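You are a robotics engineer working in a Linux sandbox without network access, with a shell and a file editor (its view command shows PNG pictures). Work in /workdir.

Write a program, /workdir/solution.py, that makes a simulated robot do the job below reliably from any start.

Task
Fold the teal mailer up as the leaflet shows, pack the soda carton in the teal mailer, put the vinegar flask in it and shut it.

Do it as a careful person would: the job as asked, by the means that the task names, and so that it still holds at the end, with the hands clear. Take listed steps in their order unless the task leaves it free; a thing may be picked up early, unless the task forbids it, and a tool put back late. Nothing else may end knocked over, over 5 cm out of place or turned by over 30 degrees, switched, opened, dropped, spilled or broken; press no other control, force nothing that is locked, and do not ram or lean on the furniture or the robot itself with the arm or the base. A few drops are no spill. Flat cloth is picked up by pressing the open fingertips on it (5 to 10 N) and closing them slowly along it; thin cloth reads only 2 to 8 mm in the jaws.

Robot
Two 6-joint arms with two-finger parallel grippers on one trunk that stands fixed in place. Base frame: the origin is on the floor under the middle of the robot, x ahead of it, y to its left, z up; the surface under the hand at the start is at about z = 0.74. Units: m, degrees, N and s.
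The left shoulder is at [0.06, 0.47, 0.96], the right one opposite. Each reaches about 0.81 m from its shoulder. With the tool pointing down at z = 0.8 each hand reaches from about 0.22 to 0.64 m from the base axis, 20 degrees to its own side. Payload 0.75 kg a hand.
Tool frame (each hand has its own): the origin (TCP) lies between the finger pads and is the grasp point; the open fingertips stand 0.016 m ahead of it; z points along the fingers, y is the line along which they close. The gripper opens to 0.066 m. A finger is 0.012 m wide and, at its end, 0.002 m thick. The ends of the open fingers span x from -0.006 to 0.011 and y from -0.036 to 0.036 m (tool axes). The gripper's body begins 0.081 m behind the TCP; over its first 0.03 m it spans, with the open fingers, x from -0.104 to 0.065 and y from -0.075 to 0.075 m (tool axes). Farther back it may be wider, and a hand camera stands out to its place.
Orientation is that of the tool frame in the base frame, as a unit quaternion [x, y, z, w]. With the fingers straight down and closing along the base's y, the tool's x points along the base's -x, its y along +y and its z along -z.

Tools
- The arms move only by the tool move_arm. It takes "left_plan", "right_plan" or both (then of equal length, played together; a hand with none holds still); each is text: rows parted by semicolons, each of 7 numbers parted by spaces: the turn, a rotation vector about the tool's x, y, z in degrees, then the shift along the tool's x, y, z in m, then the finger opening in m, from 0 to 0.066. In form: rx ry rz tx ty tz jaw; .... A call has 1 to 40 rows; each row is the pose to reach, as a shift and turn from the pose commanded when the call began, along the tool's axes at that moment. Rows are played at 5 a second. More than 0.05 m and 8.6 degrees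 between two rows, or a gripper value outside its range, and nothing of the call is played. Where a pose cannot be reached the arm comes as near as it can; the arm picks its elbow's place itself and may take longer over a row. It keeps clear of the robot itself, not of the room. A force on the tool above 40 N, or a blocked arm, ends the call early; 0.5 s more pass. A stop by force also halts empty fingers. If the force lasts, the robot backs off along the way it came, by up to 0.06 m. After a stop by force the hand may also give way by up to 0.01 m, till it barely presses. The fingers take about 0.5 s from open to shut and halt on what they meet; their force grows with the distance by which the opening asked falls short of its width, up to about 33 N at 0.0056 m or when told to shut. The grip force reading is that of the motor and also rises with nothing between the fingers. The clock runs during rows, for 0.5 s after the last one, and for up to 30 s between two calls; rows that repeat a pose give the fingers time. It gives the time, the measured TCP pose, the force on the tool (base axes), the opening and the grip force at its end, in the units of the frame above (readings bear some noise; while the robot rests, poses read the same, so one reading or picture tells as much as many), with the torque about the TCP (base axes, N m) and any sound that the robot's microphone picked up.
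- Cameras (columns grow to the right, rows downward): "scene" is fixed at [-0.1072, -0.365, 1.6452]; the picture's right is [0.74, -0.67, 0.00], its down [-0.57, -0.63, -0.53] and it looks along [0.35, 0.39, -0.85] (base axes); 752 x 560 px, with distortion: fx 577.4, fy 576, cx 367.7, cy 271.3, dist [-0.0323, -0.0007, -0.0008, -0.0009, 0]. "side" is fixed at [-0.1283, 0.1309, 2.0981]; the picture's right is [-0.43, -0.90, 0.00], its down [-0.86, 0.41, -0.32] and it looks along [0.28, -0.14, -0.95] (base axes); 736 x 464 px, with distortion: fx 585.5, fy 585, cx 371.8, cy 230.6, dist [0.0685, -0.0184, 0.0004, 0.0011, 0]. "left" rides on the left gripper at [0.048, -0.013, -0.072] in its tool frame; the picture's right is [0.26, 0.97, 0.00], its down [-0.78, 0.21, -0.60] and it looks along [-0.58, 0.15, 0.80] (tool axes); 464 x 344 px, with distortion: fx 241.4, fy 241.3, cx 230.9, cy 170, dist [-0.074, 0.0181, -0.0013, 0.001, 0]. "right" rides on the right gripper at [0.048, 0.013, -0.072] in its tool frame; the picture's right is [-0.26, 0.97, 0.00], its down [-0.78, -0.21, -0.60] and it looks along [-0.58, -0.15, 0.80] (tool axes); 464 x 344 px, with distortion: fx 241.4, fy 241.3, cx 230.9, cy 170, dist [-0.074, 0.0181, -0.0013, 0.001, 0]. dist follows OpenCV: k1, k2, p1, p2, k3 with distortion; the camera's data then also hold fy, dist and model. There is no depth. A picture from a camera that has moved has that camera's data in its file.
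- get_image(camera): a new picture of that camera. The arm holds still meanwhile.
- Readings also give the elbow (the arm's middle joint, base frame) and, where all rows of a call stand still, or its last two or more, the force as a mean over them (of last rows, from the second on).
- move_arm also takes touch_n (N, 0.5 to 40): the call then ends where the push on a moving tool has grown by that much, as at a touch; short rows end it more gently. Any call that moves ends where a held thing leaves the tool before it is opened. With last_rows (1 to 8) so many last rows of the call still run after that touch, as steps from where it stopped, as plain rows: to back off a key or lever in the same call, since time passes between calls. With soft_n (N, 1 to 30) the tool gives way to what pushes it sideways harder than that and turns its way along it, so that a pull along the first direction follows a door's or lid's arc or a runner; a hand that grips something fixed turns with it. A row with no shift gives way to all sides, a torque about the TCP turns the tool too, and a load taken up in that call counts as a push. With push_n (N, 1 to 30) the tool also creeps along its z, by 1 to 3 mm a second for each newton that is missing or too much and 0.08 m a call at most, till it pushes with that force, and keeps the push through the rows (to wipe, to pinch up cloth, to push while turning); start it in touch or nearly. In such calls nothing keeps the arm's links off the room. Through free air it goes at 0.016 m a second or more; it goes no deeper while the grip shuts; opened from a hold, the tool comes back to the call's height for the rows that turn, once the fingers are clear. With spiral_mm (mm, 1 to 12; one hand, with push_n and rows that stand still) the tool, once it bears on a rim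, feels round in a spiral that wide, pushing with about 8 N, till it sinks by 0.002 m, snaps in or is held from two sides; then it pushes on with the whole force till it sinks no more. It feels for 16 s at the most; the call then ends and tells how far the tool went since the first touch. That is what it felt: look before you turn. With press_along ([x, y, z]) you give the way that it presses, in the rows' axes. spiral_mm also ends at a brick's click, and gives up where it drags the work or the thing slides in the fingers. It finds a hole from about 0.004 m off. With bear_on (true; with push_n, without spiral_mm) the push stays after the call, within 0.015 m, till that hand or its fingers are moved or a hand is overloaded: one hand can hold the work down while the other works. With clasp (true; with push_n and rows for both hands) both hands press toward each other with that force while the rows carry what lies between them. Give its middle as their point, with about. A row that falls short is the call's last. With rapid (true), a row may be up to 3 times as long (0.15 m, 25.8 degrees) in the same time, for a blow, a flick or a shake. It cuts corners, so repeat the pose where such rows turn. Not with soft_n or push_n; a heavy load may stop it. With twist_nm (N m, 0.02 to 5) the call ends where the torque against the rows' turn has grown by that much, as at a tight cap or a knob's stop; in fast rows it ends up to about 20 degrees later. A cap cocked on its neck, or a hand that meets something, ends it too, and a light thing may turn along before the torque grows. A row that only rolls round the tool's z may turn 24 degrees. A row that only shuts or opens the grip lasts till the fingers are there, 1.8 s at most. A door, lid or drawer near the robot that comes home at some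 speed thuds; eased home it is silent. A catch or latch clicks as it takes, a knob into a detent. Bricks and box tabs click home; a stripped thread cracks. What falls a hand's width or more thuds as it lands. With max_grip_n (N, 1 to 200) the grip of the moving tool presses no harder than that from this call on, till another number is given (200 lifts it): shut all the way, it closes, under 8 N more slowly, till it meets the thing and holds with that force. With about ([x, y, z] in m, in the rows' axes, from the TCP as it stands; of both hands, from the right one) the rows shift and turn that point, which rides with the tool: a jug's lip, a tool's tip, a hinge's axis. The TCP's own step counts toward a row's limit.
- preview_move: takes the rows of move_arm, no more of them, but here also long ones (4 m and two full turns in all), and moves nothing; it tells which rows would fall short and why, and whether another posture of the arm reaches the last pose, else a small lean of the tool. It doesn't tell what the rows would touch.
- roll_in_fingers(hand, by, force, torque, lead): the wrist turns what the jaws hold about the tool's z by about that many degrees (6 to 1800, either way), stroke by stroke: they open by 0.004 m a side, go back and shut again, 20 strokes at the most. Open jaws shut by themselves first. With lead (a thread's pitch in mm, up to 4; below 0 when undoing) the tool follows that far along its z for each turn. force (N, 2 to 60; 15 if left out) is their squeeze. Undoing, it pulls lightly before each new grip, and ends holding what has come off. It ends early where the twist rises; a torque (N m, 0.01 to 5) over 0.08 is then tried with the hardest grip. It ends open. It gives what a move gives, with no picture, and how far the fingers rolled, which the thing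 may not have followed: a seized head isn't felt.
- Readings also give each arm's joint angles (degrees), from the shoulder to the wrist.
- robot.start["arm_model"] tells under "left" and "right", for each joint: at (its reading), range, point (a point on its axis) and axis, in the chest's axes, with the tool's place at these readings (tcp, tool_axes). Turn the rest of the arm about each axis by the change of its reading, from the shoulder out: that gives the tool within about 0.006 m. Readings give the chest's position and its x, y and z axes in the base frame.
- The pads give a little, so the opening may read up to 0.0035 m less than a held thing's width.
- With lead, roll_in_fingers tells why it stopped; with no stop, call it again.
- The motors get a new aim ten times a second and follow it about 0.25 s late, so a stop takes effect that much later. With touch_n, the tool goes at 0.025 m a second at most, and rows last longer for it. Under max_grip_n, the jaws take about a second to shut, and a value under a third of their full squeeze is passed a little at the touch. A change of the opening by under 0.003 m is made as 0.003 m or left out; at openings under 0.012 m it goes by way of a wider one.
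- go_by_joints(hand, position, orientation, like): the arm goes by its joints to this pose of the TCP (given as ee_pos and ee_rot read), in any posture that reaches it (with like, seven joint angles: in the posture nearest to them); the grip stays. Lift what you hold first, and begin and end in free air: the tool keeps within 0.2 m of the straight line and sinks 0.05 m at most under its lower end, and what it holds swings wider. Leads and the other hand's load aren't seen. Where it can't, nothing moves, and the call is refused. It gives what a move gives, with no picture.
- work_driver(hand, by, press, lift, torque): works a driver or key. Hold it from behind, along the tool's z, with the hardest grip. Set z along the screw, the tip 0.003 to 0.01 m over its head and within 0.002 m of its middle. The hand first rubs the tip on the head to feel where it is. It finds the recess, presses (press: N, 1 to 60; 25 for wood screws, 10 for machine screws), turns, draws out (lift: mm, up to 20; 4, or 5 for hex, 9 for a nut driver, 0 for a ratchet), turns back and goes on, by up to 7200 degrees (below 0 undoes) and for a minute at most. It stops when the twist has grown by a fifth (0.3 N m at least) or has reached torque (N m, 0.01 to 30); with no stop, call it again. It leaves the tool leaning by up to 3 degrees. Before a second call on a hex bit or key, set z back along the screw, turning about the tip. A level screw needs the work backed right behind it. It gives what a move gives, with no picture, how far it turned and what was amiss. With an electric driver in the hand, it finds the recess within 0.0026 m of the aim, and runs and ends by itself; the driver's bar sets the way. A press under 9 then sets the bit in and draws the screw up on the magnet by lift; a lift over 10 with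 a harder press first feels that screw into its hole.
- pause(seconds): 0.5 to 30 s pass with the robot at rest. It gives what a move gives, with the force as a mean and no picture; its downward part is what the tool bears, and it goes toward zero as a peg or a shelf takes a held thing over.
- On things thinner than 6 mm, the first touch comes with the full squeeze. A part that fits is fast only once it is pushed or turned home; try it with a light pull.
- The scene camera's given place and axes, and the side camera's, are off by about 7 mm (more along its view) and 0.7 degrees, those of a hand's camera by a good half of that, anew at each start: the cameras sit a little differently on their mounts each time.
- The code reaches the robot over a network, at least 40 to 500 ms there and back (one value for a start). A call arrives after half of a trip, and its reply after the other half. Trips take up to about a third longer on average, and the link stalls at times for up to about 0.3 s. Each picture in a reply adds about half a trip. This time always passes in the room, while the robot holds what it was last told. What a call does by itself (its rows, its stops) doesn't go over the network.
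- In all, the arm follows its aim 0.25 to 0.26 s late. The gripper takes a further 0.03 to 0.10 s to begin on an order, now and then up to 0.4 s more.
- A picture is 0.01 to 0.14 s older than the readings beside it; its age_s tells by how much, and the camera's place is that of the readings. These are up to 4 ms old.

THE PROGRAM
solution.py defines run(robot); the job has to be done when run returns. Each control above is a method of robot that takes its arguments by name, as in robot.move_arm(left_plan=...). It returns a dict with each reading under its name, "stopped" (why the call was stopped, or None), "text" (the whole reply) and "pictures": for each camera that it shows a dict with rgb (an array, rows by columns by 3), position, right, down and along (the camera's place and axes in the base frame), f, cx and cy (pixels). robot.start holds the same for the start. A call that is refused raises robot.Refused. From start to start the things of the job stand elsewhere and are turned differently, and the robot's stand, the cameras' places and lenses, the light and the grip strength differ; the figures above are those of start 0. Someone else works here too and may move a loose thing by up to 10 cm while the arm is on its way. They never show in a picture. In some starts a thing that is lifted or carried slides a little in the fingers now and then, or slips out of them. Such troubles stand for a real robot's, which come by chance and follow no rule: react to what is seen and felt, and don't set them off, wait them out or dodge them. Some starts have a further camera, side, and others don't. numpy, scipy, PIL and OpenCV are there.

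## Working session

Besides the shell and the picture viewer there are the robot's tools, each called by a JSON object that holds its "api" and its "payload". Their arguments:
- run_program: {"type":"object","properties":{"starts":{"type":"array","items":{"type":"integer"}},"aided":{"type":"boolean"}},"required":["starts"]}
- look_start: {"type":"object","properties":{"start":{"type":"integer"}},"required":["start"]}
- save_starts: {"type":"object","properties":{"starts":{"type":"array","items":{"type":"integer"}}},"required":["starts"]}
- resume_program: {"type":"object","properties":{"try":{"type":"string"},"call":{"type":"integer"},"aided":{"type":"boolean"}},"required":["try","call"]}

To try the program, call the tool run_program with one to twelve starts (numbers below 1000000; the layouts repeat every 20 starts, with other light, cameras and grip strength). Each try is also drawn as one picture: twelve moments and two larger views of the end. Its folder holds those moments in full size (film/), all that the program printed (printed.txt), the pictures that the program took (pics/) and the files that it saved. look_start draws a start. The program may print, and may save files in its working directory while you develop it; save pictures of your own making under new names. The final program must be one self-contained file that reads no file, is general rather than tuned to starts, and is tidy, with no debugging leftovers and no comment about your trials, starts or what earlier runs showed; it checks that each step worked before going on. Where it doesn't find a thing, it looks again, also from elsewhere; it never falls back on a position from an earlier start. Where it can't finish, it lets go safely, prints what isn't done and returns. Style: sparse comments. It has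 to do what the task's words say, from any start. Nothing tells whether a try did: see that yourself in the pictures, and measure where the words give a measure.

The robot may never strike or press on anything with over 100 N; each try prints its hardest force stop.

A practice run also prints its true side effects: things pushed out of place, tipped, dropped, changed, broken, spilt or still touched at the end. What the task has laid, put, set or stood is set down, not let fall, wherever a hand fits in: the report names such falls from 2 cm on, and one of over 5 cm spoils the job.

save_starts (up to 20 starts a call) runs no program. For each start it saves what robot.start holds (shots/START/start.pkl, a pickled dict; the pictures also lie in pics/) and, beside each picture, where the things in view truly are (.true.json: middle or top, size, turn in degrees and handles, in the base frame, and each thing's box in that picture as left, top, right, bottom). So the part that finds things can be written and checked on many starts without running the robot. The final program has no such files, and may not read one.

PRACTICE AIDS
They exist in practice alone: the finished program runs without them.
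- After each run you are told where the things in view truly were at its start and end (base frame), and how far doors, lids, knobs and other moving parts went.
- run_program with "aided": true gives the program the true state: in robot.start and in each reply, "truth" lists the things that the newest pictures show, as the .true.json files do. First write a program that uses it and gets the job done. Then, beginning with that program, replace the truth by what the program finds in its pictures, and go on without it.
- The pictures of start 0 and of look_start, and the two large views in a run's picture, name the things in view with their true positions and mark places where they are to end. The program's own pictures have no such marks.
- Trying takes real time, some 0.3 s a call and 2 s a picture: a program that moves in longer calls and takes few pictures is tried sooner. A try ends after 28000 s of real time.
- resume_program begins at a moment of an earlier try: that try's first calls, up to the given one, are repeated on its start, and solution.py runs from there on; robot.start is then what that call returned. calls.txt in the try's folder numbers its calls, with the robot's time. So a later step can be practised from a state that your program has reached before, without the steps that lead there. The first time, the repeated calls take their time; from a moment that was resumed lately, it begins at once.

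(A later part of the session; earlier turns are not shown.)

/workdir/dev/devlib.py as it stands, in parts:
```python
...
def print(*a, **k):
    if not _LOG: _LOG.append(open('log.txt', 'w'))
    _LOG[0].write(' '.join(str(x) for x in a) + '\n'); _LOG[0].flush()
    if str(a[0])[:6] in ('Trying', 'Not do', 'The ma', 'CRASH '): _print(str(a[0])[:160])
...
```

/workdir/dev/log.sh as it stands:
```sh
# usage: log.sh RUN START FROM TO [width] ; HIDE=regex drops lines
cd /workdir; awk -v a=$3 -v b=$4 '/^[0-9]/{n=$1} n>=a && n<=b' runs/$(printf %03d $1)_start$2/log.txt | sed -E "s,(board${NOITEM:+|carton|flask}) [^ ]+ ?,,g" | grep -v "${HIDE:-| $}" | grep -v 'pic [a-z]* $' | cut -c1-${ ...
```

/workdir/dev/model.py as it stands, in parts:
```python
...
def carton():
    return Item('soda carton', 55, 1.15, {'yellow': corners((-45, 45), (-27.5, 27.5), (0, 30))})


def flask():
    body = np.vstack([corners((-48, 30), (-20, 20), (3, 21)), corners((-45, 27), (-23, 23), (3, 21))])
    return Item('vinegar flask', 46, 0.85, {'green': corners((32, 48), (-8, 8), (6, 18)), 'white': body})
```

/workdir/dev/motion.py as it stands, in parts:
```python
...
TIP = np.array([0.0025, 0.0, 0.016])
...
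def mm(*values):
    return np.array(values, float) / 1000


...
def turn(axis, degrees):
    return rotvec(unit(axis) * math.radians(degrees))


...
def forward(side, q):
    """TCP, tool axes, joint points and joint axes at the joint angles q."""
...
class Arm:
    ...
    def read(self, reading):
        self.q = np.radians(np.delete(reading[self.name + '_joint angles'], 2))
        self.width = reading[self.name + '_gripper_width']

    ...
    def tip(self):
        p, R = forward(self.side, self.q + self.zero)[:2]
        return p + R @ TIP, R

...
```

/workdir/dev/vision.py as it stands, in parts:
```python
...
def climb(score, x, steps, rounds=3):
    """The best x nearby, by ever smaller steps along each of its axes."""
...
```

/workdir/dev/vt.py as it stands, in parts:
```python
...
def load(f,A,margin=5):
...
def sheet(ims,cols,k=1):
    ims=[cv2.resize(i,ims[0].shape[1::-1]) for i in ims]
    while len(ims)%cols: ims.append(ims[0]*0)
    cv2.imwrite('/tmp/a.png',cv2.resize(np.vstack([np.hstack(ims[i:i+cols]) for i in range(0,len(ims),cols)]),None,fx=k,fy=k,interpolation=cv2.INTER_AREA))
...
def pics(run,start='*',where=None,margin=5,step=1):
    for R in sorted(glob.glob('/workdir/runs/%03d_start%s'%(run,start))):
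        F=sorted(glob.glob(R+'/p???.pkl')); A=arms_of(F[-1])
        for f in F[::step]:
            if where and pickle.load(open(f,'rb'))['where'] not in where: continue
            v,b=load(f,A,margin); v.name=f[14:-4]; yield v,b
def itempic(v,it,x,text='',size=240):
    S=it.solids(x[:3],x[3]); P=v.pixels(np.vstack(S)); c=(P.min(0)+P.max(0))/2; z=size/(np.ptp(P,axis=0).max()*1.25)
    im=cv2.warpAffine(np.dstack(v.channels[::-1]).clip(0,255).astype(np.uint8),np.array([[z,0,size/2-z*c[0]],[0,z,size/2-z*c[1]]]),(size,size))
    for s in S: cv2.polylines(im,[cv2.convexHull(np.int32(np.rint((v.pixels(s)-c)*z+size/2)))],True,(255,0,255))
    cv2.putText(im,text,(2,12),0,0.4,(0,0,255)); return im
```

```bash
cd /workdir; HIDE=xx sh dev/log.sh 56 13 335 385 150 | sed -E 's/ (L|R)(t|i|o|fe|be|w) [0-9-]+(\([0-9-]+\))?//g'
```

```text
335 reach l 0,300,130 e 1,1,1 F -8,2,0 w 64.8/0 | 
336 pick r -14,-346,103 e 0,-1,2 F 1,2,4 w 66.0/0 | 
337 pick r -11,-346,84 e 1,-2,1 F 1,3,4 w 66.0/0 | 
338 SPOT vine 339,-342,182 like 1.60 err -6,-6,-0
339 pick r -23,-348,67 e 0,-2,1 F 3,0,4 w 66.0/0 | 
340 pick r -23,-348,7 e -1,-1,0 F 2,-1,3 w 66.0/0 | 
341 grip r -23,-348,7 e -1,-1,-1 F 0,2,4 w 45.6/10 | 
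342 pick r -23,-348,21 e -4,-3,-3 F 0,1,-6 w 45.6/9 | flask 344,-340,772/-177/0
343 shift r 16,-305,20 e -2,-5,-1 F -7,-5,2 w 45.6/9 | flask 384,-300,772/-180/0
344 look l -20,170,115 e 3,-1,0 F 1,-1,4 w 64.8/0 | flask 386,-298,774/-180/0
345 LOOK l 374,4,-1.6 err -2.1,-7.3,-0.0 ag 183 0.98 0s
346 reach r -14,-34,90 e -1,-1,-1 F -7,-13,-1 w 45.6/9 | flask 362,-24,844/179/0
347 look l -20,170,115 e 1,1,-2 F -6,6,1 w 64.8/0 | 
348 LOOK l 374,4,-1.6 err -2.0,-7.1,-0.1 ag 169 0.83 0s
349 put_in r -14,-34,90 e -2,1,0 F -8,-13,-2 w 45.6/9 | flask 360,-24,844/179/0
351 set_down r -14,-34,82 e -1,-1,0 F 2,2,2 w 45.6/9 | flask 362,-24,836/179/0
352 set_down r -14,-34,10 e 1,2,23 F 5,6,-2 w 45.6/9 | FRONT 89 flask 364,-24,788/178/31 box 375,11,-1.5
352   !! stopped : stopped in row 13 (right hand): the force on the tool changed by as much as was asked; the commanded pose now lies on the row's lin
353 reach r 129,-280,20 e 2,-4,6 F 1,1,4 w 45.9/10 | carton 396,36,768/10/0 flask 504,-276,780/179/26 box 391,4,7.5
354 set_down r 129,-280,12 e 0,-5,3 F -3,-2,4 w 45.9/10 | flask 500,-278,772/179/13 box 392,5,8.0
355 set_down r 129,-280,7 e 0,-5,3 F -4,-4,4 w 45.9/9 | flask 500,-278,766/180/6
356 set_down r 129,-280,7 e 0,-4,2 F 0,0,2 w 52.8/0 | flask 500,-278,760/179/0
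357 set_down r 121,-280,87 e 0,-2,1 F 1,0,-5 w 52.8/0 | box 391,5,8.0
Trying to put the vinegar flask in: the vinegar flask did not go down.
358 let_go l -19,170,114 e -1,0,0 F -2,2,-2 w 64.8/0 | 
359 let_go l -28,188,165 e 1,0,0 F -1,0,-6 w 64.8/0 | box 392,5,8.0
360 let_go r 121,-282,89 e -1,1,3 F 1,1,-5 w 65.7/0 | 
361 let_go r 114,-282,144 e 1,-3,1 F -1,-1,-6 w 65.7/0 | 
362 look l -20,170,115 e 1,-1,2 F -1,0,2 w 64.8/0 | 
362 look r -20,-170,115 e 0,-1,2 F 7,5,-2 w 65.7/0 | 
364 LOOK lr 390,-1,7.8 err -2.0,-5.5,-0.4 ag 480 0.90 1s
365 reach l 0,300,130 e 2,1,2 F 8,-4,-3 w 64.8/0 | 
366 reach r -58,0,84 e -2,1,3 F -7,-14,0 w 30.0/0 | 
367 take r -57,0,39 e -3,1,2 F 2,2,4 w 30.0/0 | 
368 grip r -57,0,39 e -3,0,0 F -4,-7,3 w 1.8/33 | carton 392,36,768/9/0 box 388,4,7.5
369 crank r -57,0,39 e 4,-2,0 F 9,14,-2 w 1.8/33 | carton 380,32,768/2/0 box 371,2,-0.5
370 let_go r -57,0,39 e -1,0,0 F 4,6,-4 w 29.7/0 | box 370,1,0.0
371 let_go r -58,0,84 e 0,0,-1 F 0,-1,-5 w 29.7/0 | 
372 look l -20,170,115 e -1,-1,0 F -4,5,2 w 64.8/0 | 
372 look r -20,-170,115 e 0,-1,2 F 7,8,-2 w 65.7/0 | 
374 LOOK lr 367,-5,-0.5 err -2.9,-5.8,-0.4 ag 358 0.97 0s
== 9 put the vinegar flask in after call 374 t 889.2
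375 locate l -120,333,220 e -1,2,-1 F 1,-2,-3 w 64.8/0 | 
375 locate r -114,-327,220 e 3,2,3 F 0,2,-4 w 65.7/0 | 
377 SPOT vine 494,-285,180 like 1.74 err -7,-7,0
378 reach l 0,300,130 e 0,0,0 F -7,2,1 w 64.8/0 | 
379 pick r 135,-280,103 e -1,1,0 F -10,-3,0 w 65.7/0 | 
380 pick r 141,-279,84 e 0,0,1 F 1,2,4 w 65.7/0 | 
381 SPOT vine 496,-285,180 like 1.60 err -5,-7,0
382 pick r 131,-279,67 e 0,-1,0 F 3,0,4 w 65.7/0 | 
383 pick r 131,-279,7 e -1,-1,1 F 3,0,4 w 65.7/0 | 
384 grip r 131,-279,7 e -2,-2,-1 F 0,0,4 w 45.6/9 | flask 500,-280,760/180/0
385 pick r 131,-279,21 e -5,-2,-3 F 1,0,-6 w 45.6/8 | flask 500,-280,772/-180/1
```

```bash
cd /workdir; cat dev/vt.py dev/ft.py; ls runs/056_start5/p35*.pkl runs/056_start13/p35*.pkl
```

```text
"""Offline vision test helpers."""
import pickle, glob, sys, time, os
for _f in ('motion','model','vision'): exec(compile(open(f'/workdir/dev/{_f}.py').read(),_f+'.py','exec'))
np.set_printoptions(precision=1, suppress=True, linewidth=200)
CAL9={'right':([-1.42,-0.06,-0.34,3.26,1.74,3.0],[-0.42,-0.52,3.36],[-0.08,-0.11,0.04]),'left':([-0.17,-0.67,0.28,0.92,0.14,-0.53],[3.73,2.85,-6.11],[0.56,0.01,-0.02])}
def arms9(cal=True):
    st=pickle.load(open('/workdir/shots/9/start.pkl','rb')); A={n:Arm(n,st) for n in SIDES}
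    if cal:
        for n,a in A.items(): a.zero=np.radians(CAL9[n][0]); a.mount=np.r_[np.array(CAL9[n][1])/1000,np.radians(CAL9[n][2])]
    return A
def load(f,A,margin=5):
    d=pickle.load(open(f,'rb')); cam,p=list(d['pictures'].items())[0]
    if cam not in A: return None,None
    for a in A.values(): a.read(d['last'])
    v=View(A[cam],p); o=A['left' if cam=='right' else 'right']
    v.hide(hand_parts(A[cam])[:2]+[s for s in hand_parts(o) if ((s-v.p)@v.R[:,2]).min()>0.01],margin)
    b=None
    if 'true' in d.get('state',{}):
        b=Mailer([0,0,0]); vars(b).update(d['state']['true'])
    v.d=d
    return v,b
def overlay(v,box,span=3,z=2,text=''):
    im=cv2.resize((255*(np.clip(np.dstack(v.channels),0,255)/255)**0.7)[:,:,::-1].astype(np.uint8),None,fx=z,fy=z,interpolation=cv2.INTER_CUBIC)
    px=lambda q:tuple(np.rint((np.array(q)+.5)*z-.5).astype(int).tolist())
    cv2.drawContours(im,[c*z for c in cv2.findContours(v.hidden,cv2.RETR_LIST,cv2.CHAIN_APPROX_SIMPLE)[0]],-1,(255,0,255),1)
    w,at,out=v.borders(box); m=v.match(box,span)
    for i,q in zip(w,at): cv2.circle(im,px(q),1,(0,255,255) if i in m[0] else (0,0,255),-1)
    im=np.ascontiguousarray(im[::-1,::-1]); cv2.putText(im,text,(4,14),0,0.45,(0,0,255),1); return im
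def sheet(ims,cols,k=1):
    ims=[cv2.resize(i,ims[0].shape[1::-1]) for i in ims]
    while len(ims)%cols: ims.append(ims[0]*0)
    cv2.imwrite('/tmp/a.png',cv2.resize(np.vstack([np.hstack(ims[i:i+cols]) for i in range(0,len(ims),cols)]),None,fx=k,fy=k,interpolation=cv2.INTER_AREA))
def arms_of(f):
    st=pickle.load(open('/workdir/shots/9/start.pkl','rb')); A={n:Arm(n,st) for n in SIDES}
    for n,d in pickle.load(open(f,'rb'))['state']['arms'].items():
        A[n].zero,A[n].mount,A[n].camera=d['zero'],d['mount'],d['camera']
    return A
def pic(run,n,margin=5):
    R=glob.glob('/workdir/runs/%03d_*'%run)[0]
    return load(R+'/p%03d.pkl'%n,arms_of(sorted(glob.glob(R+'/p???.pkl'))[-1]),margin)
def pics(run,start='*',where=None,margin=5,step=1):
    for R in sorted(glob.glob('/workdir/runs/%03d_start%s'%(run,start))):
        F=sorted(glob.glob(R+'/p???.pkl')); A=arms_of(F[-1])
        for f in F[::step]:
            if where and pickle.load(open(f,'rb'))['where'] not in where: continue
            v,b=load(f,A,margin); v.name=f[14:-4]; yield v,b
def itempic(v,it,x,text='',size=240):
    S=it.solids(x[:3],x[3]); P=v.pixels(np.vstack(S)); c=(P.min(0)+P.max(0))/2; z=size/(np.ptp(P,axis=0).max()*1.25)
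    im=cv2.warpAffine(np.dstack(v.channels[::-1]).clip(0,255).astype(np.uint8),np.array([[z,0,size/2-z*c[0]],[0,z,size/2-z*c[1]]]),(size,size))
    for s in S: cv2.polylines(im,[cv2.convexHull(np.int32(np.rint((v.pixels(s)-c)*z+size/2)))],True,(255,0,255))
    cv2.putText(im,text,(2,12),0,0.4,(0,0,255)); return im
exec(open('/workdir/dev/vt.py').read())
import collections
res=collections.defaultdict(list); ims=[]; seen=set()
for v,b in pics(int(sys.argv[1]),sys.argv[2] if len(sys.argv)>2 else '*',('locate','pick','pack')):
    st=v.d['state']
    for it in (carton(),flask()):
        t=st['truth'][it.name]; key=(v.name[:-5],it.name,*np.round(v.p/0.05),*np.round(np.array(t['centre'])/0.05))
        if key in seen: continue
        seen.add(key); s,x=find(v,it,st['box']['p'][2]+0.001)
        vis=(sample(v.hidden,v.pixels(np.vstack(it.solids(np.array([*t['centre'][:2],0.749]),t['yaw']))),1)==0).mean()
        d=None if x is None else np.linalg.norm(x[:2]-t['centre'][:2])*1000
        if x is None and vis==0: continue
        good=x is not None and d<16
        res[it.name[:4],'good' if good else 'BAD'].append('%s:%.2f(v%.1f%s)'%(v.name[9:],s,vis,'' if good or d is None else ' d%d'%d))
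        if x is not None and (s<1.5 if good else s>0.9): ims.append(itempic(v,it,x,'%s %.2f %d'%(v.name[9:],s,d)))
for k,r in res.items(): print(k,*sorted(r,key=lambda s:s.split(':')[1],reverse=k[1]=='BAD')[:10],len(r))
if ims: sheet(ims[:18],6)
runs/056_start13/p350.pkl
runs/056_start5/p354.pkl
runs/056_start5/p357.pkl
runs/056_start5/p359.pkl
```

```bash
cd /workdir; cat > dev/ht.py <<'E'
exec(open('/workdir/dev/vt.py').read())
ims=[]
for run in map(int,sys.argv[1:]):
  for v,b in pics(run,'*',('put_in',)):
    st=v.d['state']; arm=v.arm; it=carton() if arm.side>0 else flask()
    t=st['truth'][it.name]; box=st['box']
    held=np.r_[arm.tip()[0]-mm(0,0,7),box['yaw']]
    score=partial(likeness,v,it)
    x=climb(score, max((held + (slide / 1000, 0, -sag / 1000, yaw) for slide in range(-18, 19, 2) for sag in (0, 4, 8) for yaw in (0, 180)), key=score), (0.002, 0.002, 0.002, 2))
    true=np.array(t['centre'])+box['p']-b.p
    print(v.name,it.name[:4],'est',(x-held)*[1000,1000,1000,1],'%.2f'%score(x),'true',(true-held[:3])[:2]*1000,t['yaw'],'held %.2f'%max(score(held),score(held+[0,0,0,180])))
    if arm.side<0: ims.append(itempic(v,it,x,'%s %.2f'%(v.name[:],score(x)),300))
sheet(ims,4)
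E
python3 dev/ht.py 56
```

```text
056_start11/p297 soda est [-0.5  0.5  0.   0. ] 1.16 true [1.6 1.6] 179.0 held 1.14
056_start11/p327 vine est [ 2.   0.   3.  -1.5] 1.18 true [ 2.3 -2.3] -1.0 held 0.96
056_start13/p319 soda est [ 2.  -0.5  1.5  1.5] 1.14 true [6.8 0.5] 0.0 held 0.99
056_start13/p350 vine est [ -3.   0.  -3. 180.] 1.09 true [ 2.1 -0.8] 179.0 held 1.01
056_start13/p393 vine est [ -1.   -0.5  -0.5 180.5] 1.12 true [ 2.9 -1. ] -180.0 held 1.01
056_start15/p312 soda est [-4.5 -0.5 -4.5  0.5] 1.09 true [ 0.2 -0.4] -1.0 held 0.86
056_start15/p343 vine est [  0.5  -0.5  -0.5 180.5] 1.09 true [ 4.4 -1.5] 179.0 held 1.02
056_start5/p311 soda est [ 1.   0.  -2.5  0. ] 1.26 true [2.7 2.4] -1.0 held 0.85
056_start5/p359 vine est [  2.   0.   3. 180.] 1.15 true [ 4.3 -0.7] 179.0 held 0.90
056_start6/p311 soda est [-1.5 -0.5 -1.5  1.5] 1.07 true [1.1 0.4] 1.0 held 0.85
056_start6/p341 vine est [-3.   0.5 -0.5 -0.5] 1.32 true [-2.2 -0.1] 0.0 held 0.84
056_start8/p294 soda est [-0.5  0.  -0.5 -0.5] 1.10 true [2.1 0.2] 178.0 held 1.03
056_start8/p347 vine est [ -1.   -0.5  -0.5 180. ] 0.98 true [4.1 0.2] 178.0 held 0.89
```

View /tmp/a.png

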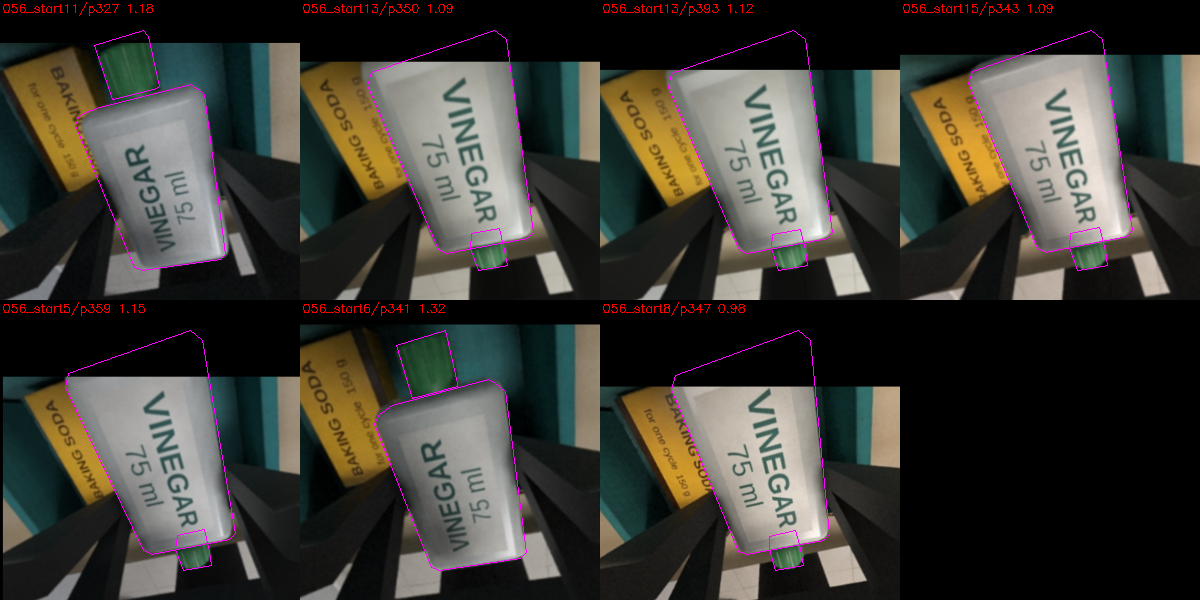

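```bash
cd /workdir; F='s/ (L|R)(t|i|o|fe|be) [0-9-]+(\([0-9-]+\))?//g'; HIDE=xx sh dev/log.sh 56 8 312 321 170 | sed -E "$F"; grep -E "^(319|320) " runs/056_start8/calls.txt | cut -c1-200; echo; NOITEM=1 sh dev/log.sh 56 8 396 433 170 | sed -E "$F"; echo; NOITEM=1 sh dev/log.sh 56 15 392 440 170 | sed -E "$F"
```

```text
312 SPOT vine 364,-354,10 like 1.44 err 4,5,0
313 pick r 14,-355,67 e -1,-1,0 F -8,-2,2 w 64.4/0 | 
314 pick r 14,-355,7 e 0,-1,1 F -1,0,4 w 64.4/0 | 
315 grip r 14,-355,7 e -3,-2,0 F 0,1,3 w 45.9/8 | 
316 pick r 14,-355,21 e -3,-4,-2 F -1,0,-6 w 45.9/8 | flask 360,-362,772/10/0
317 shift r 29,-301,20 e -1,0,0 F 7,4,-6 w 45.9/8 | flask 374,-306,774/179/1
318 look l -20,170,115 e -2,2,-1 F -5,5,2 w 64.8/0 | 
319 LOOK l 362,1,-1.8 err -1.6,5.0,0.7 ag 183 0.99 0s
320 reach r -14,-34,90 e 25,-217,-1 F -1,0,0 w 23.3/0 | flask 374,-308,760/-172/0
320   !! stopped : stopped in row 5 (right hand): the held thing left the tool; the commanded pose is now the measured one
Trying to put the vinegar flask in: a move was refused: row 1 steps farther than a row can; nothing moved.
319 830.1 s get_image
320 832.8 s move_arm

396 LOOK lr 361,-2,-2.3 err -2.3,6.0,0.7 ag 369 0.99 1s
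== 12 shut the mailer after call 396 t 1006.0
397 reach r -8,-102,79 e 1,0,2 F 2,0,3 w 59.6/0 | FRONT 90
398 steady r -9,-87,64 e 0,3,3 F -2,0,22 w 59.6/0 | box 364,-7,-3.0
399 look l -20,170,115 e 1,0,0 F -6,6,0 w 65.9/0 |
400 LOOK l 362,-2,-2.2 err -1.7,5.2,0.9 ag 161 0.99 0s
401 reach l 75,68,234 e -1,-2,0 F -11,9,-3 w 44.0/0 | box 364,-8,-3.0
403 grip l 71,45,189 e 0,0,1 F 2,1,4 w 1.9/33 | box 363,-8,-3.0
404 crank l 73,45,168 e -4,-3,2 F -1,-2,5 w 1.9/33 | TUCK 96 LID -12 BACK 87 box 365,-9,-4.0
406 crank l 60,45,183 e -4,-5,2 F -1,-1,-1 w 1.9/33 | TUCK 51 LID -6 BACK 89
407 let_go l 60,45,183 e 1,0,3 F 0,-2,-3 w 30.0/0 | box 365,-10,-4.0
410 tuck_in l -25,0,71 e 9,0,10 F -1,1,11 w 57.7/3 | TUCK 116 Rw 126 LID 60 BACK 91
411 tuck_in l -60,0,52 e 28,-1,29 F 2,7,30 w 61.4/6 | TUCK 94 Rw 128 LID 63 FRONT 91 box 365,-9,-3.5
413 let_go l -60,0,52 e 28,-2,29 F 3,8,21 w 61.1/7 | Rw 133 LID 64 box 365,-10,-3.5
414 let_go l -93,37,151 e 19,-20,-46 F -1,2,0 w 58.8/0 | Rw 125 TUCK 64 LID 62 box 363,-9,-2.5
414   !! stopped : stopped in row 4 (left hand): the held thing left the tool; the commanded pose is now the measured one
Trying to shut the mailer: a move ended early: stopped in row 4 (left hand): the held thing left the tool; the commanded pose is now the measured one.
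415 let_go l -74,18,105 e 0,-1,1 F -6,9,4 w 65.9/0 | LID 61 box 364,-10,-3.0
416 let_go l -91,37,154 e 1,-1,0 F 4,-9,-2 w 65.9/0 | Rw 107 LID 37
417 let_go r -14,-84,64 e 1,0,0 F -2,-3,4 w 65.9/0 | Rw 109 LID 36 box 363,-10,-3.0
418 let_go r -13,-123,103 e -1,0,0 F 6,6,-5 w 65.9/0 | Rw 94 box 362,-11,-3.0
421 LOOK lr 360,-5,-2.1 err -2.4,6.2,0.7 ag 425 0.84 BACK 87(91) LID 40(36) TUCK 60(64) Rw 90(94) 3s
== 12 shut the mailer after call 421 t 1081.6
423 steady r -9,-87,64 e -1,2,2 F -2,-2,22 w 59.9/0 | Rw 102
425 reopen l -7,25,177 e 0,0,0 F 8,-9,-1 w 0.0/26 | TUCK 52 Rw 94 LID -4 BACK 89 box 363,-14,-2.5
427 LOOK l 362,-9,-1.5 err -1.2,5.0,0.9 ag 166 1.00 TUCK 53(52) Rw 89(94) 1s
429 tuck_in l -25,0,71 e 8,-1,9 F -3,3,11 w 56.2/3 | TUCK 118 Rw 126 LID 62 BACK 90
430 tuck_in l -60,0,52 e 29,-1,31 F 3,11,31 w 61.1/8 | TUCK 96 Rw 127 box 362,-14,-2.5
432 let_go l -60,0,52 e 29,-1,30 F 0,10,24 w 61.1/7 | Rw 131 LID 63 box 362,-15,-2.5
433 let_go l -93,37,151 e 23,-19,-45 F -1,4,1 w 59.2/0 | Rw 126 TUCK 67 LID 61 box 361,-14,-1.5
433   !! stopped : stopped in row 4 (left hand): the held thing left the tool; the commanded pose is now the measured one
Trying to shut the mailer: a move ended early: stopped in row 4 (left hand): the held thing left the tool; the commanded pose is now the measured one.

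392 LOOK lr 362,-1,-1.6 err 2.3,5.7,0.5 ag 335 0.97 Rw 97(93) 0s
== 12 shut the mailer after call 392 t 915.8
394 steady r -9,-87,64 e 0,3,2 F 1,-1,20 w 59.2/0 | box 360,-6,-2.0
395 look l -20,170,115 e 2,-1,1 F -3,3,0 w 64.0/0 | box 360,-10,-2.0
396 LOOK l 363,-6,-1.6 err 3.4,4.0,0.3 ag 147 0.99 Rw 96(93) 0s
400 crank l 74,45,168 e -2,-2,4 F 0,-1,6 w 2.0/23 | TUCK 96 LID -12 BACK 87
402 crank l 61,45,183 e -1,-2,1 F -1,0,0 w 2.0/23 | TUCK 52 Lw 93 LID -5 BACK 89
403 let_go l 61,45,183 e 0,-2,2 F 2,-3,-3 w 30.0/0 | TUCK 51 LID -4
405 reach l 71,0,224 e -2,0,1 F -13,14,-5 w 45.0/0 | FRONT 90
406 tuck_in l -25,0,71 e 10,-2,13 F -4,7,12 w 58.5/6 | TUCK 118 Rw 126 LID 60 BACK 91
407 tuck_in l -60,0,52 e 33,-2,37 F 3,9,32 w 59.5/8 | TUCK 105 Rw 127 BACK 90 
409 let_go l -60,0,52 e 34,-2,36 F 2,12,26 w 59.9/9 | TUCK 104 Rw 131 LID 61
410 let_go l -93,37,151 e 1,-1,0 F 3,-8,-2 w 60.3/0 | Rw 108 TUCK 65 LID 35 box 358,-10,-1.5
411 let_go r -10,-82,64 e -2,3,0 F -1,-1,3 w 59.0/0 | Rw 109
412 let_go r -10,-111,92 e 0,0,-1 F 6,6,-6 w 59.2/0 | Rw 93 LID 34 box 358,-11,-1.5
413 look l -20,170,115 e 1,0,2 F 6,-6,-2 w 66.0/0 | box 363,-5,-6.5
414 pic box 361,-6,-5.0
415 pic box 361,-7,-5.0
415 LOOK lr 363,-2,-4.6 err 2.5,4.8,0.5 ag 445 0.78 BACK 88(90) LID 39(34) TUCK 62(65) Rw 99(93) 3s
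Trying to shut the mailer: the lid does not stay shut.
422 LOOK lr 363,-2,-4.9 err 2.2,4.6,0.2 ag 388 0.84 BACK 87(90) LID 40(34) TUCK 59(65) Rw 100(93) 2s
== 12 shut the mailer after call 422 t 994.7
423 reach r -8,-102,79 e 0,0,2 F 2,0,4 w 59.2/0 | LID 36
424 steady r -9,-87,64 e 1,2,2 F -3,-2,20 w 59.2/0 | Rw 96 box 362,-6,-5.0
426 reopen l -7,25,177 e 1,-1,1 F 8,-8,-2 w 0.0/17 | TUCK 51 Rw 93 LID -4 BACK 89 
428 LOOK l 365,-2,-4.3 err 3.5,3.7,0.9 ag 170 0.99 TUCK 51(51) Rw 100(93) 1s
429 reach l 63,0,224 e -2,0,-2 F -9,10,-3 w 45.5/0 |
430 tuck_in l -25,0,71 e 6,-2,9 F 0,2,1 w 57.3/3 | TUCK 114 Rw 103 LID 69 BACK 90
430   !! stopped : stopped in row 37 (left hand): the held thing left the tool; the commanded pose is now the measured one
431 tuck_in l -25,0,71 e 4,-2,4 F -2,0,6 w 57.3/2 | TUCK 113 Rw 98 LID 74
432 tuck_in l -60,0,52 e 9,2,5 F -1,6,16 w 61.0/2 | FRONT 89 TUCK 88 Rw 145 LID 91 box 361,-6,-5.0
434 let_go l -60,0,52 e 9,2,5 F 0,8,11 w 61.0/2 |
435 let_go l -93,37,151 e -1,-1,-2 F 3,-8,-2 w 60.1/0 | BACK 91 box 362,-6,-5.0
436 let_go r -12,-87,64 e 0,4,3 F -2,-2,5 w 59.2/0 | Rw 144
440 LOOK lr 364,-1,-4.7 err 2.1,5.2,0.5 ag 292 0.99 LID 91(91) TUCK 88(88) Rw 100(144) 3s
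The mailer is folded, packed and shut.
```

```bash
cd /workdir; F='s/ (L|R)(t|i|o|fe|be) [0-9-]+(\([0-9-]+\))?//g'; for d in runs/054_* runs/056_*; do echo $d; grep -E "tuck_in" -B1 $d/log.txt | sed -E "$F; s,(board|carton|flask) [^ ]+ ?,,g" | head -4 | cut -c1-140; done
```

```text
runs/054_start1
423 reach l 68,0,224 e -2,2,-3 F -13,15,-5 w 44.8/0 | 
424 tuck_in l -22,0,78 e 3,1,2 F 1,-2,5 w 58.6/1 | TUCK 108 LID 64 BACK 91
425 tuck_in l -60,0,52 e 4,3,-1 F 1,2,14 w 58.9/2 | FRONT 89 TUCK 88 LID 91
runs/054_start10
412 reach l 68,0,224 e -1,2,-1 F -12,13,-4 w 44.9/0 | 
413 tuck_in l -22,0,78 e 5,1,4 F 0,1,8 w 58.7/2 | TUCK 114 Rw 108 LID 60 FRONT 90 BACK 91
414 tuck_in l -60,0,52 e 4,1,1 F 1,5,11 w 58.7/2 | FRONT 89 TUCK 88 Rw 94 LID 91 
runs/054_start2
409 reach l 70,0,224 e 0,1,-2 F -13,14,-5 w 44.9/0 | 
410 tuck_in l -22,0,78 e 0,-1,2 F -1,-1,5 w 58.7/0 | TUCK 107 Rw 106 LID 65 BACK 91
411 tuck_in l -60,0,52 e 3,2,0 F 1,-1,11 w 59.1/3 | FRONT 89 TUCK 88 Rw 93 LID 91 box 362,3,-0.5
runs/054_start3
402 reach l 69,0,224 e 0,2,-1 F -4,4,0 w 45.0/0 | 
403 tuck_in l -22,0,78 e 4,-2,5 F 1,-4,5 w 56.7/2 | TUCK 111 LID 60 BACK 91
404 tuck_in l -60,0,52 e 5,0,4 F -1,5,15 w 61.4/3 | TUCK 44 FRONT 91 LID 87 Lw 92
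runs/054_start4
423 reach l 68,0,224 e -1,1,0 F -12,12,-4 w 45.6/0 | 
424 tuck_in l -22,0,78 e 6,-1,7 F -1,0,8 w 56.8/3 | TUCK 116 Rw 99 LID 58 BACK 91 box 350,3,0.5
425 tuck_in l -60,0,52 e 6,2,0 F 2,-1,11 w 61.6/2 | FRONT 89 TUCK 88 Rw 93 LID 91 box 350,3,1.0
runs/054_start7
393 reach l 72,0,224 e -1,2,-4 F -12,11,-5 w 45.1/0 | box 356,3,-2.5
394 tuck_in l -22,0,78 e 2,0,3 F 0,0,7 w 58.5/2 | TUCK 110 Rw 115 LID 63 box 355,2,-2.5
395 tuck_in l -60,0,52 e 3,3,0 F 0,3,14 w 58.8/3 | FRONT 89 TUCK 88 Rw 93 LID 91 box 353,4,-1.0
runs/056_start11
389 reach l 70,0,224 e 0,2,-1 F -10,10,-3 w 44.9/0 | 
390 tuck_in l -25,0,71 e 8,0,6 F -1,1,10 w 55.4/26 | TUCK 116 Rw 99 LID 65 BACK 91 
391 tuck_in l -60,0,52 e 6,3,0 F 2,0,12 w 59.0/2 | FRONT 89 TUCK 88 Rw 94 LID 91 box 357,3,-0.5
runs/056_start13
454 reach l 69,0,224 e -2,2,1 F -6,6,-1 w 44.7/0 | 
455 tuck_in l -25,0,71 e 16,1,14 F 1,1,11 w 57.3/4 | TUCK 124 LID 50 BACK 91
456 tuck_in l -60,0,52 e 6,4,-1 F 1,0,10 w 59.4/2 | FRONT 89 TUCK 88 LID 91 box 367,1,2.0
runs/056_start15
405 reach l 71,0,224 e -2,0,1 F -13,14,-5 w 45.0/0 | FRONT 90
406 tuck_in l -25,0,71 e 10,-2,13 F -4,7,12 w 58.5/6 | TUCK 118 Rw 126 LID 60 BACK 91
407 tuck_in l -60,0,52 e 33,-2,37 F 3,9,32 w 59.5/8 | TUCK 105 Rw 127 BACK 90 
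--
runs/056_start5
runs/056_start6
403 reach l 70,0,224 e 0,1,-2 F -11,11,-3 w 44.9/0 | 
404 tuck_in l -25,0,71 e 8,0,9 F -3,4,3 w 56.1/27 | TUCK 116 Rw 109 LID 62 BACK 91
404   !! stopped : stopped in row 38 (left hand): the held thing left the tool; the commanded pose is now the measured one
405 tuck_in l -25,0,71 e 8,0,8 F -4,7,10 w 55.4/24 | LID 64 BACK 90
runs/056_start8
409 reach l 70,0,224 e 0,2,-1 F -13,13,-4 w 46.2/0 | 
410 tuck_in l -25,0,71 e 9,0,10 F -1,1,11 w 57.7/3 | TUCK 116 Rw 126 LID 60 BACK 91
411 tuck_in l -60,0,52 e 28,-1,29 F 2,7,30 w 61.4/6 | TUCK 94 Rw 128 LID 63 FRONT 91 box 365,-9,-3.5
--
```

```bash
cd /workdir; cat > /tmp/s.py <<'E'
exec(open('/workdir/dev/vt.py').read())
for R in sorted(glob.glob('/workdir/runs/05[46]_start*')):
    H=pickle.load(open(R+'/hist.pkl','rb')); out=[]; top=None
    for n,name,r,st in H:
        st=pickle.loads(st)
        a=st['arms']['right']
        if st['stage']==12 and a['aim'][1]['force'][2]<-10 and name=='move_arm':
            q=np.radians(np.delete(r['right_joint angles'],2)); p,M=forward(-1,q+a['zero'])[:2]; p=p+M@TIP
            T=st['true']
            if not out: off=prev['box']['p']-prev['true']['p']; dy=prev['box']['yaw']-prev['true']['yaw']
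            rel=(p-off-T['p'])@turn(Z,T['yaw']+dy)*1000
            out.append('%.0f,%.0f'%(-rel[1],rel[2])+('/%d'%T['angles']['wing',-1] if T['angles']['wing',-1]>97 else '')); top=T['angles']['top',-1]
        prev=st
    print(R[14:],top,*out[:14])
E
python3 /tmp/s.py
```

```text
054_start1 83.0 87,65 87,65 87,65 87,65 88,64 88,65 88,65 88,65 88,65 89,65 89,65 89,65 89,65
054_start10 91.5 87,67 87,66 86,66 86,66 86,66 86,66 86,66 87,65 86,66 87,66/107 87,65 86,66 86,66
054_start2 83.8 86,66 86,66 86,66 86,66 86,66 86,66 86,66 86,66 86,66 85,66/105 86,66 86,66 87,65
054_start3 80.8 87,65 88,63 88,63 88,63 91,62 91,62 91,62 91,62 91,62 91,62 91,62 91,62 91,62
054_start4 80.8 87,66 87,66 87,65 87,65 87,66 87,66 87,66 87,66 87,66 87,66/98 88,66 87,65 87,65
054_start7 91.1 86,67 86,67 86,67 86,67 86,67 86,66 86,66 86,66 86,66 86,67/114 87,66 87,66 87,66
056_start11 81.1 86,66 86,66 86,66 86,66 86,66 87,66 86,66 86,66 86,66 86,66 87,66/99 87,65 87,65 87,65
056_start13 81.2 89,64 89,64 89,64 89,64 89,64 89,64 89,64 89,65 89,65 89,65 89,65 92,63 93,63 93,64
056_start15 94.9 85,66 81,64 81,63 81,63 81,63 81,63 81,63 81,63 81,63 81,64 81,63/126 81,64/126 81,64/130 81,64/108
056_start5 None
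056_start6 90.0 87,67 87,66 87,66 87,66 87,66 87,66 87,66 87,66 87,66 87,66 87,67/109 86,66/109 88,66 88,66
056_start8 95.0 85,67 85,67 84,66 84,66 84,66 83,66 82,65 82,65 82,65 82,65 82,64/125 83,64/128 82,65/133 82,64/124
```

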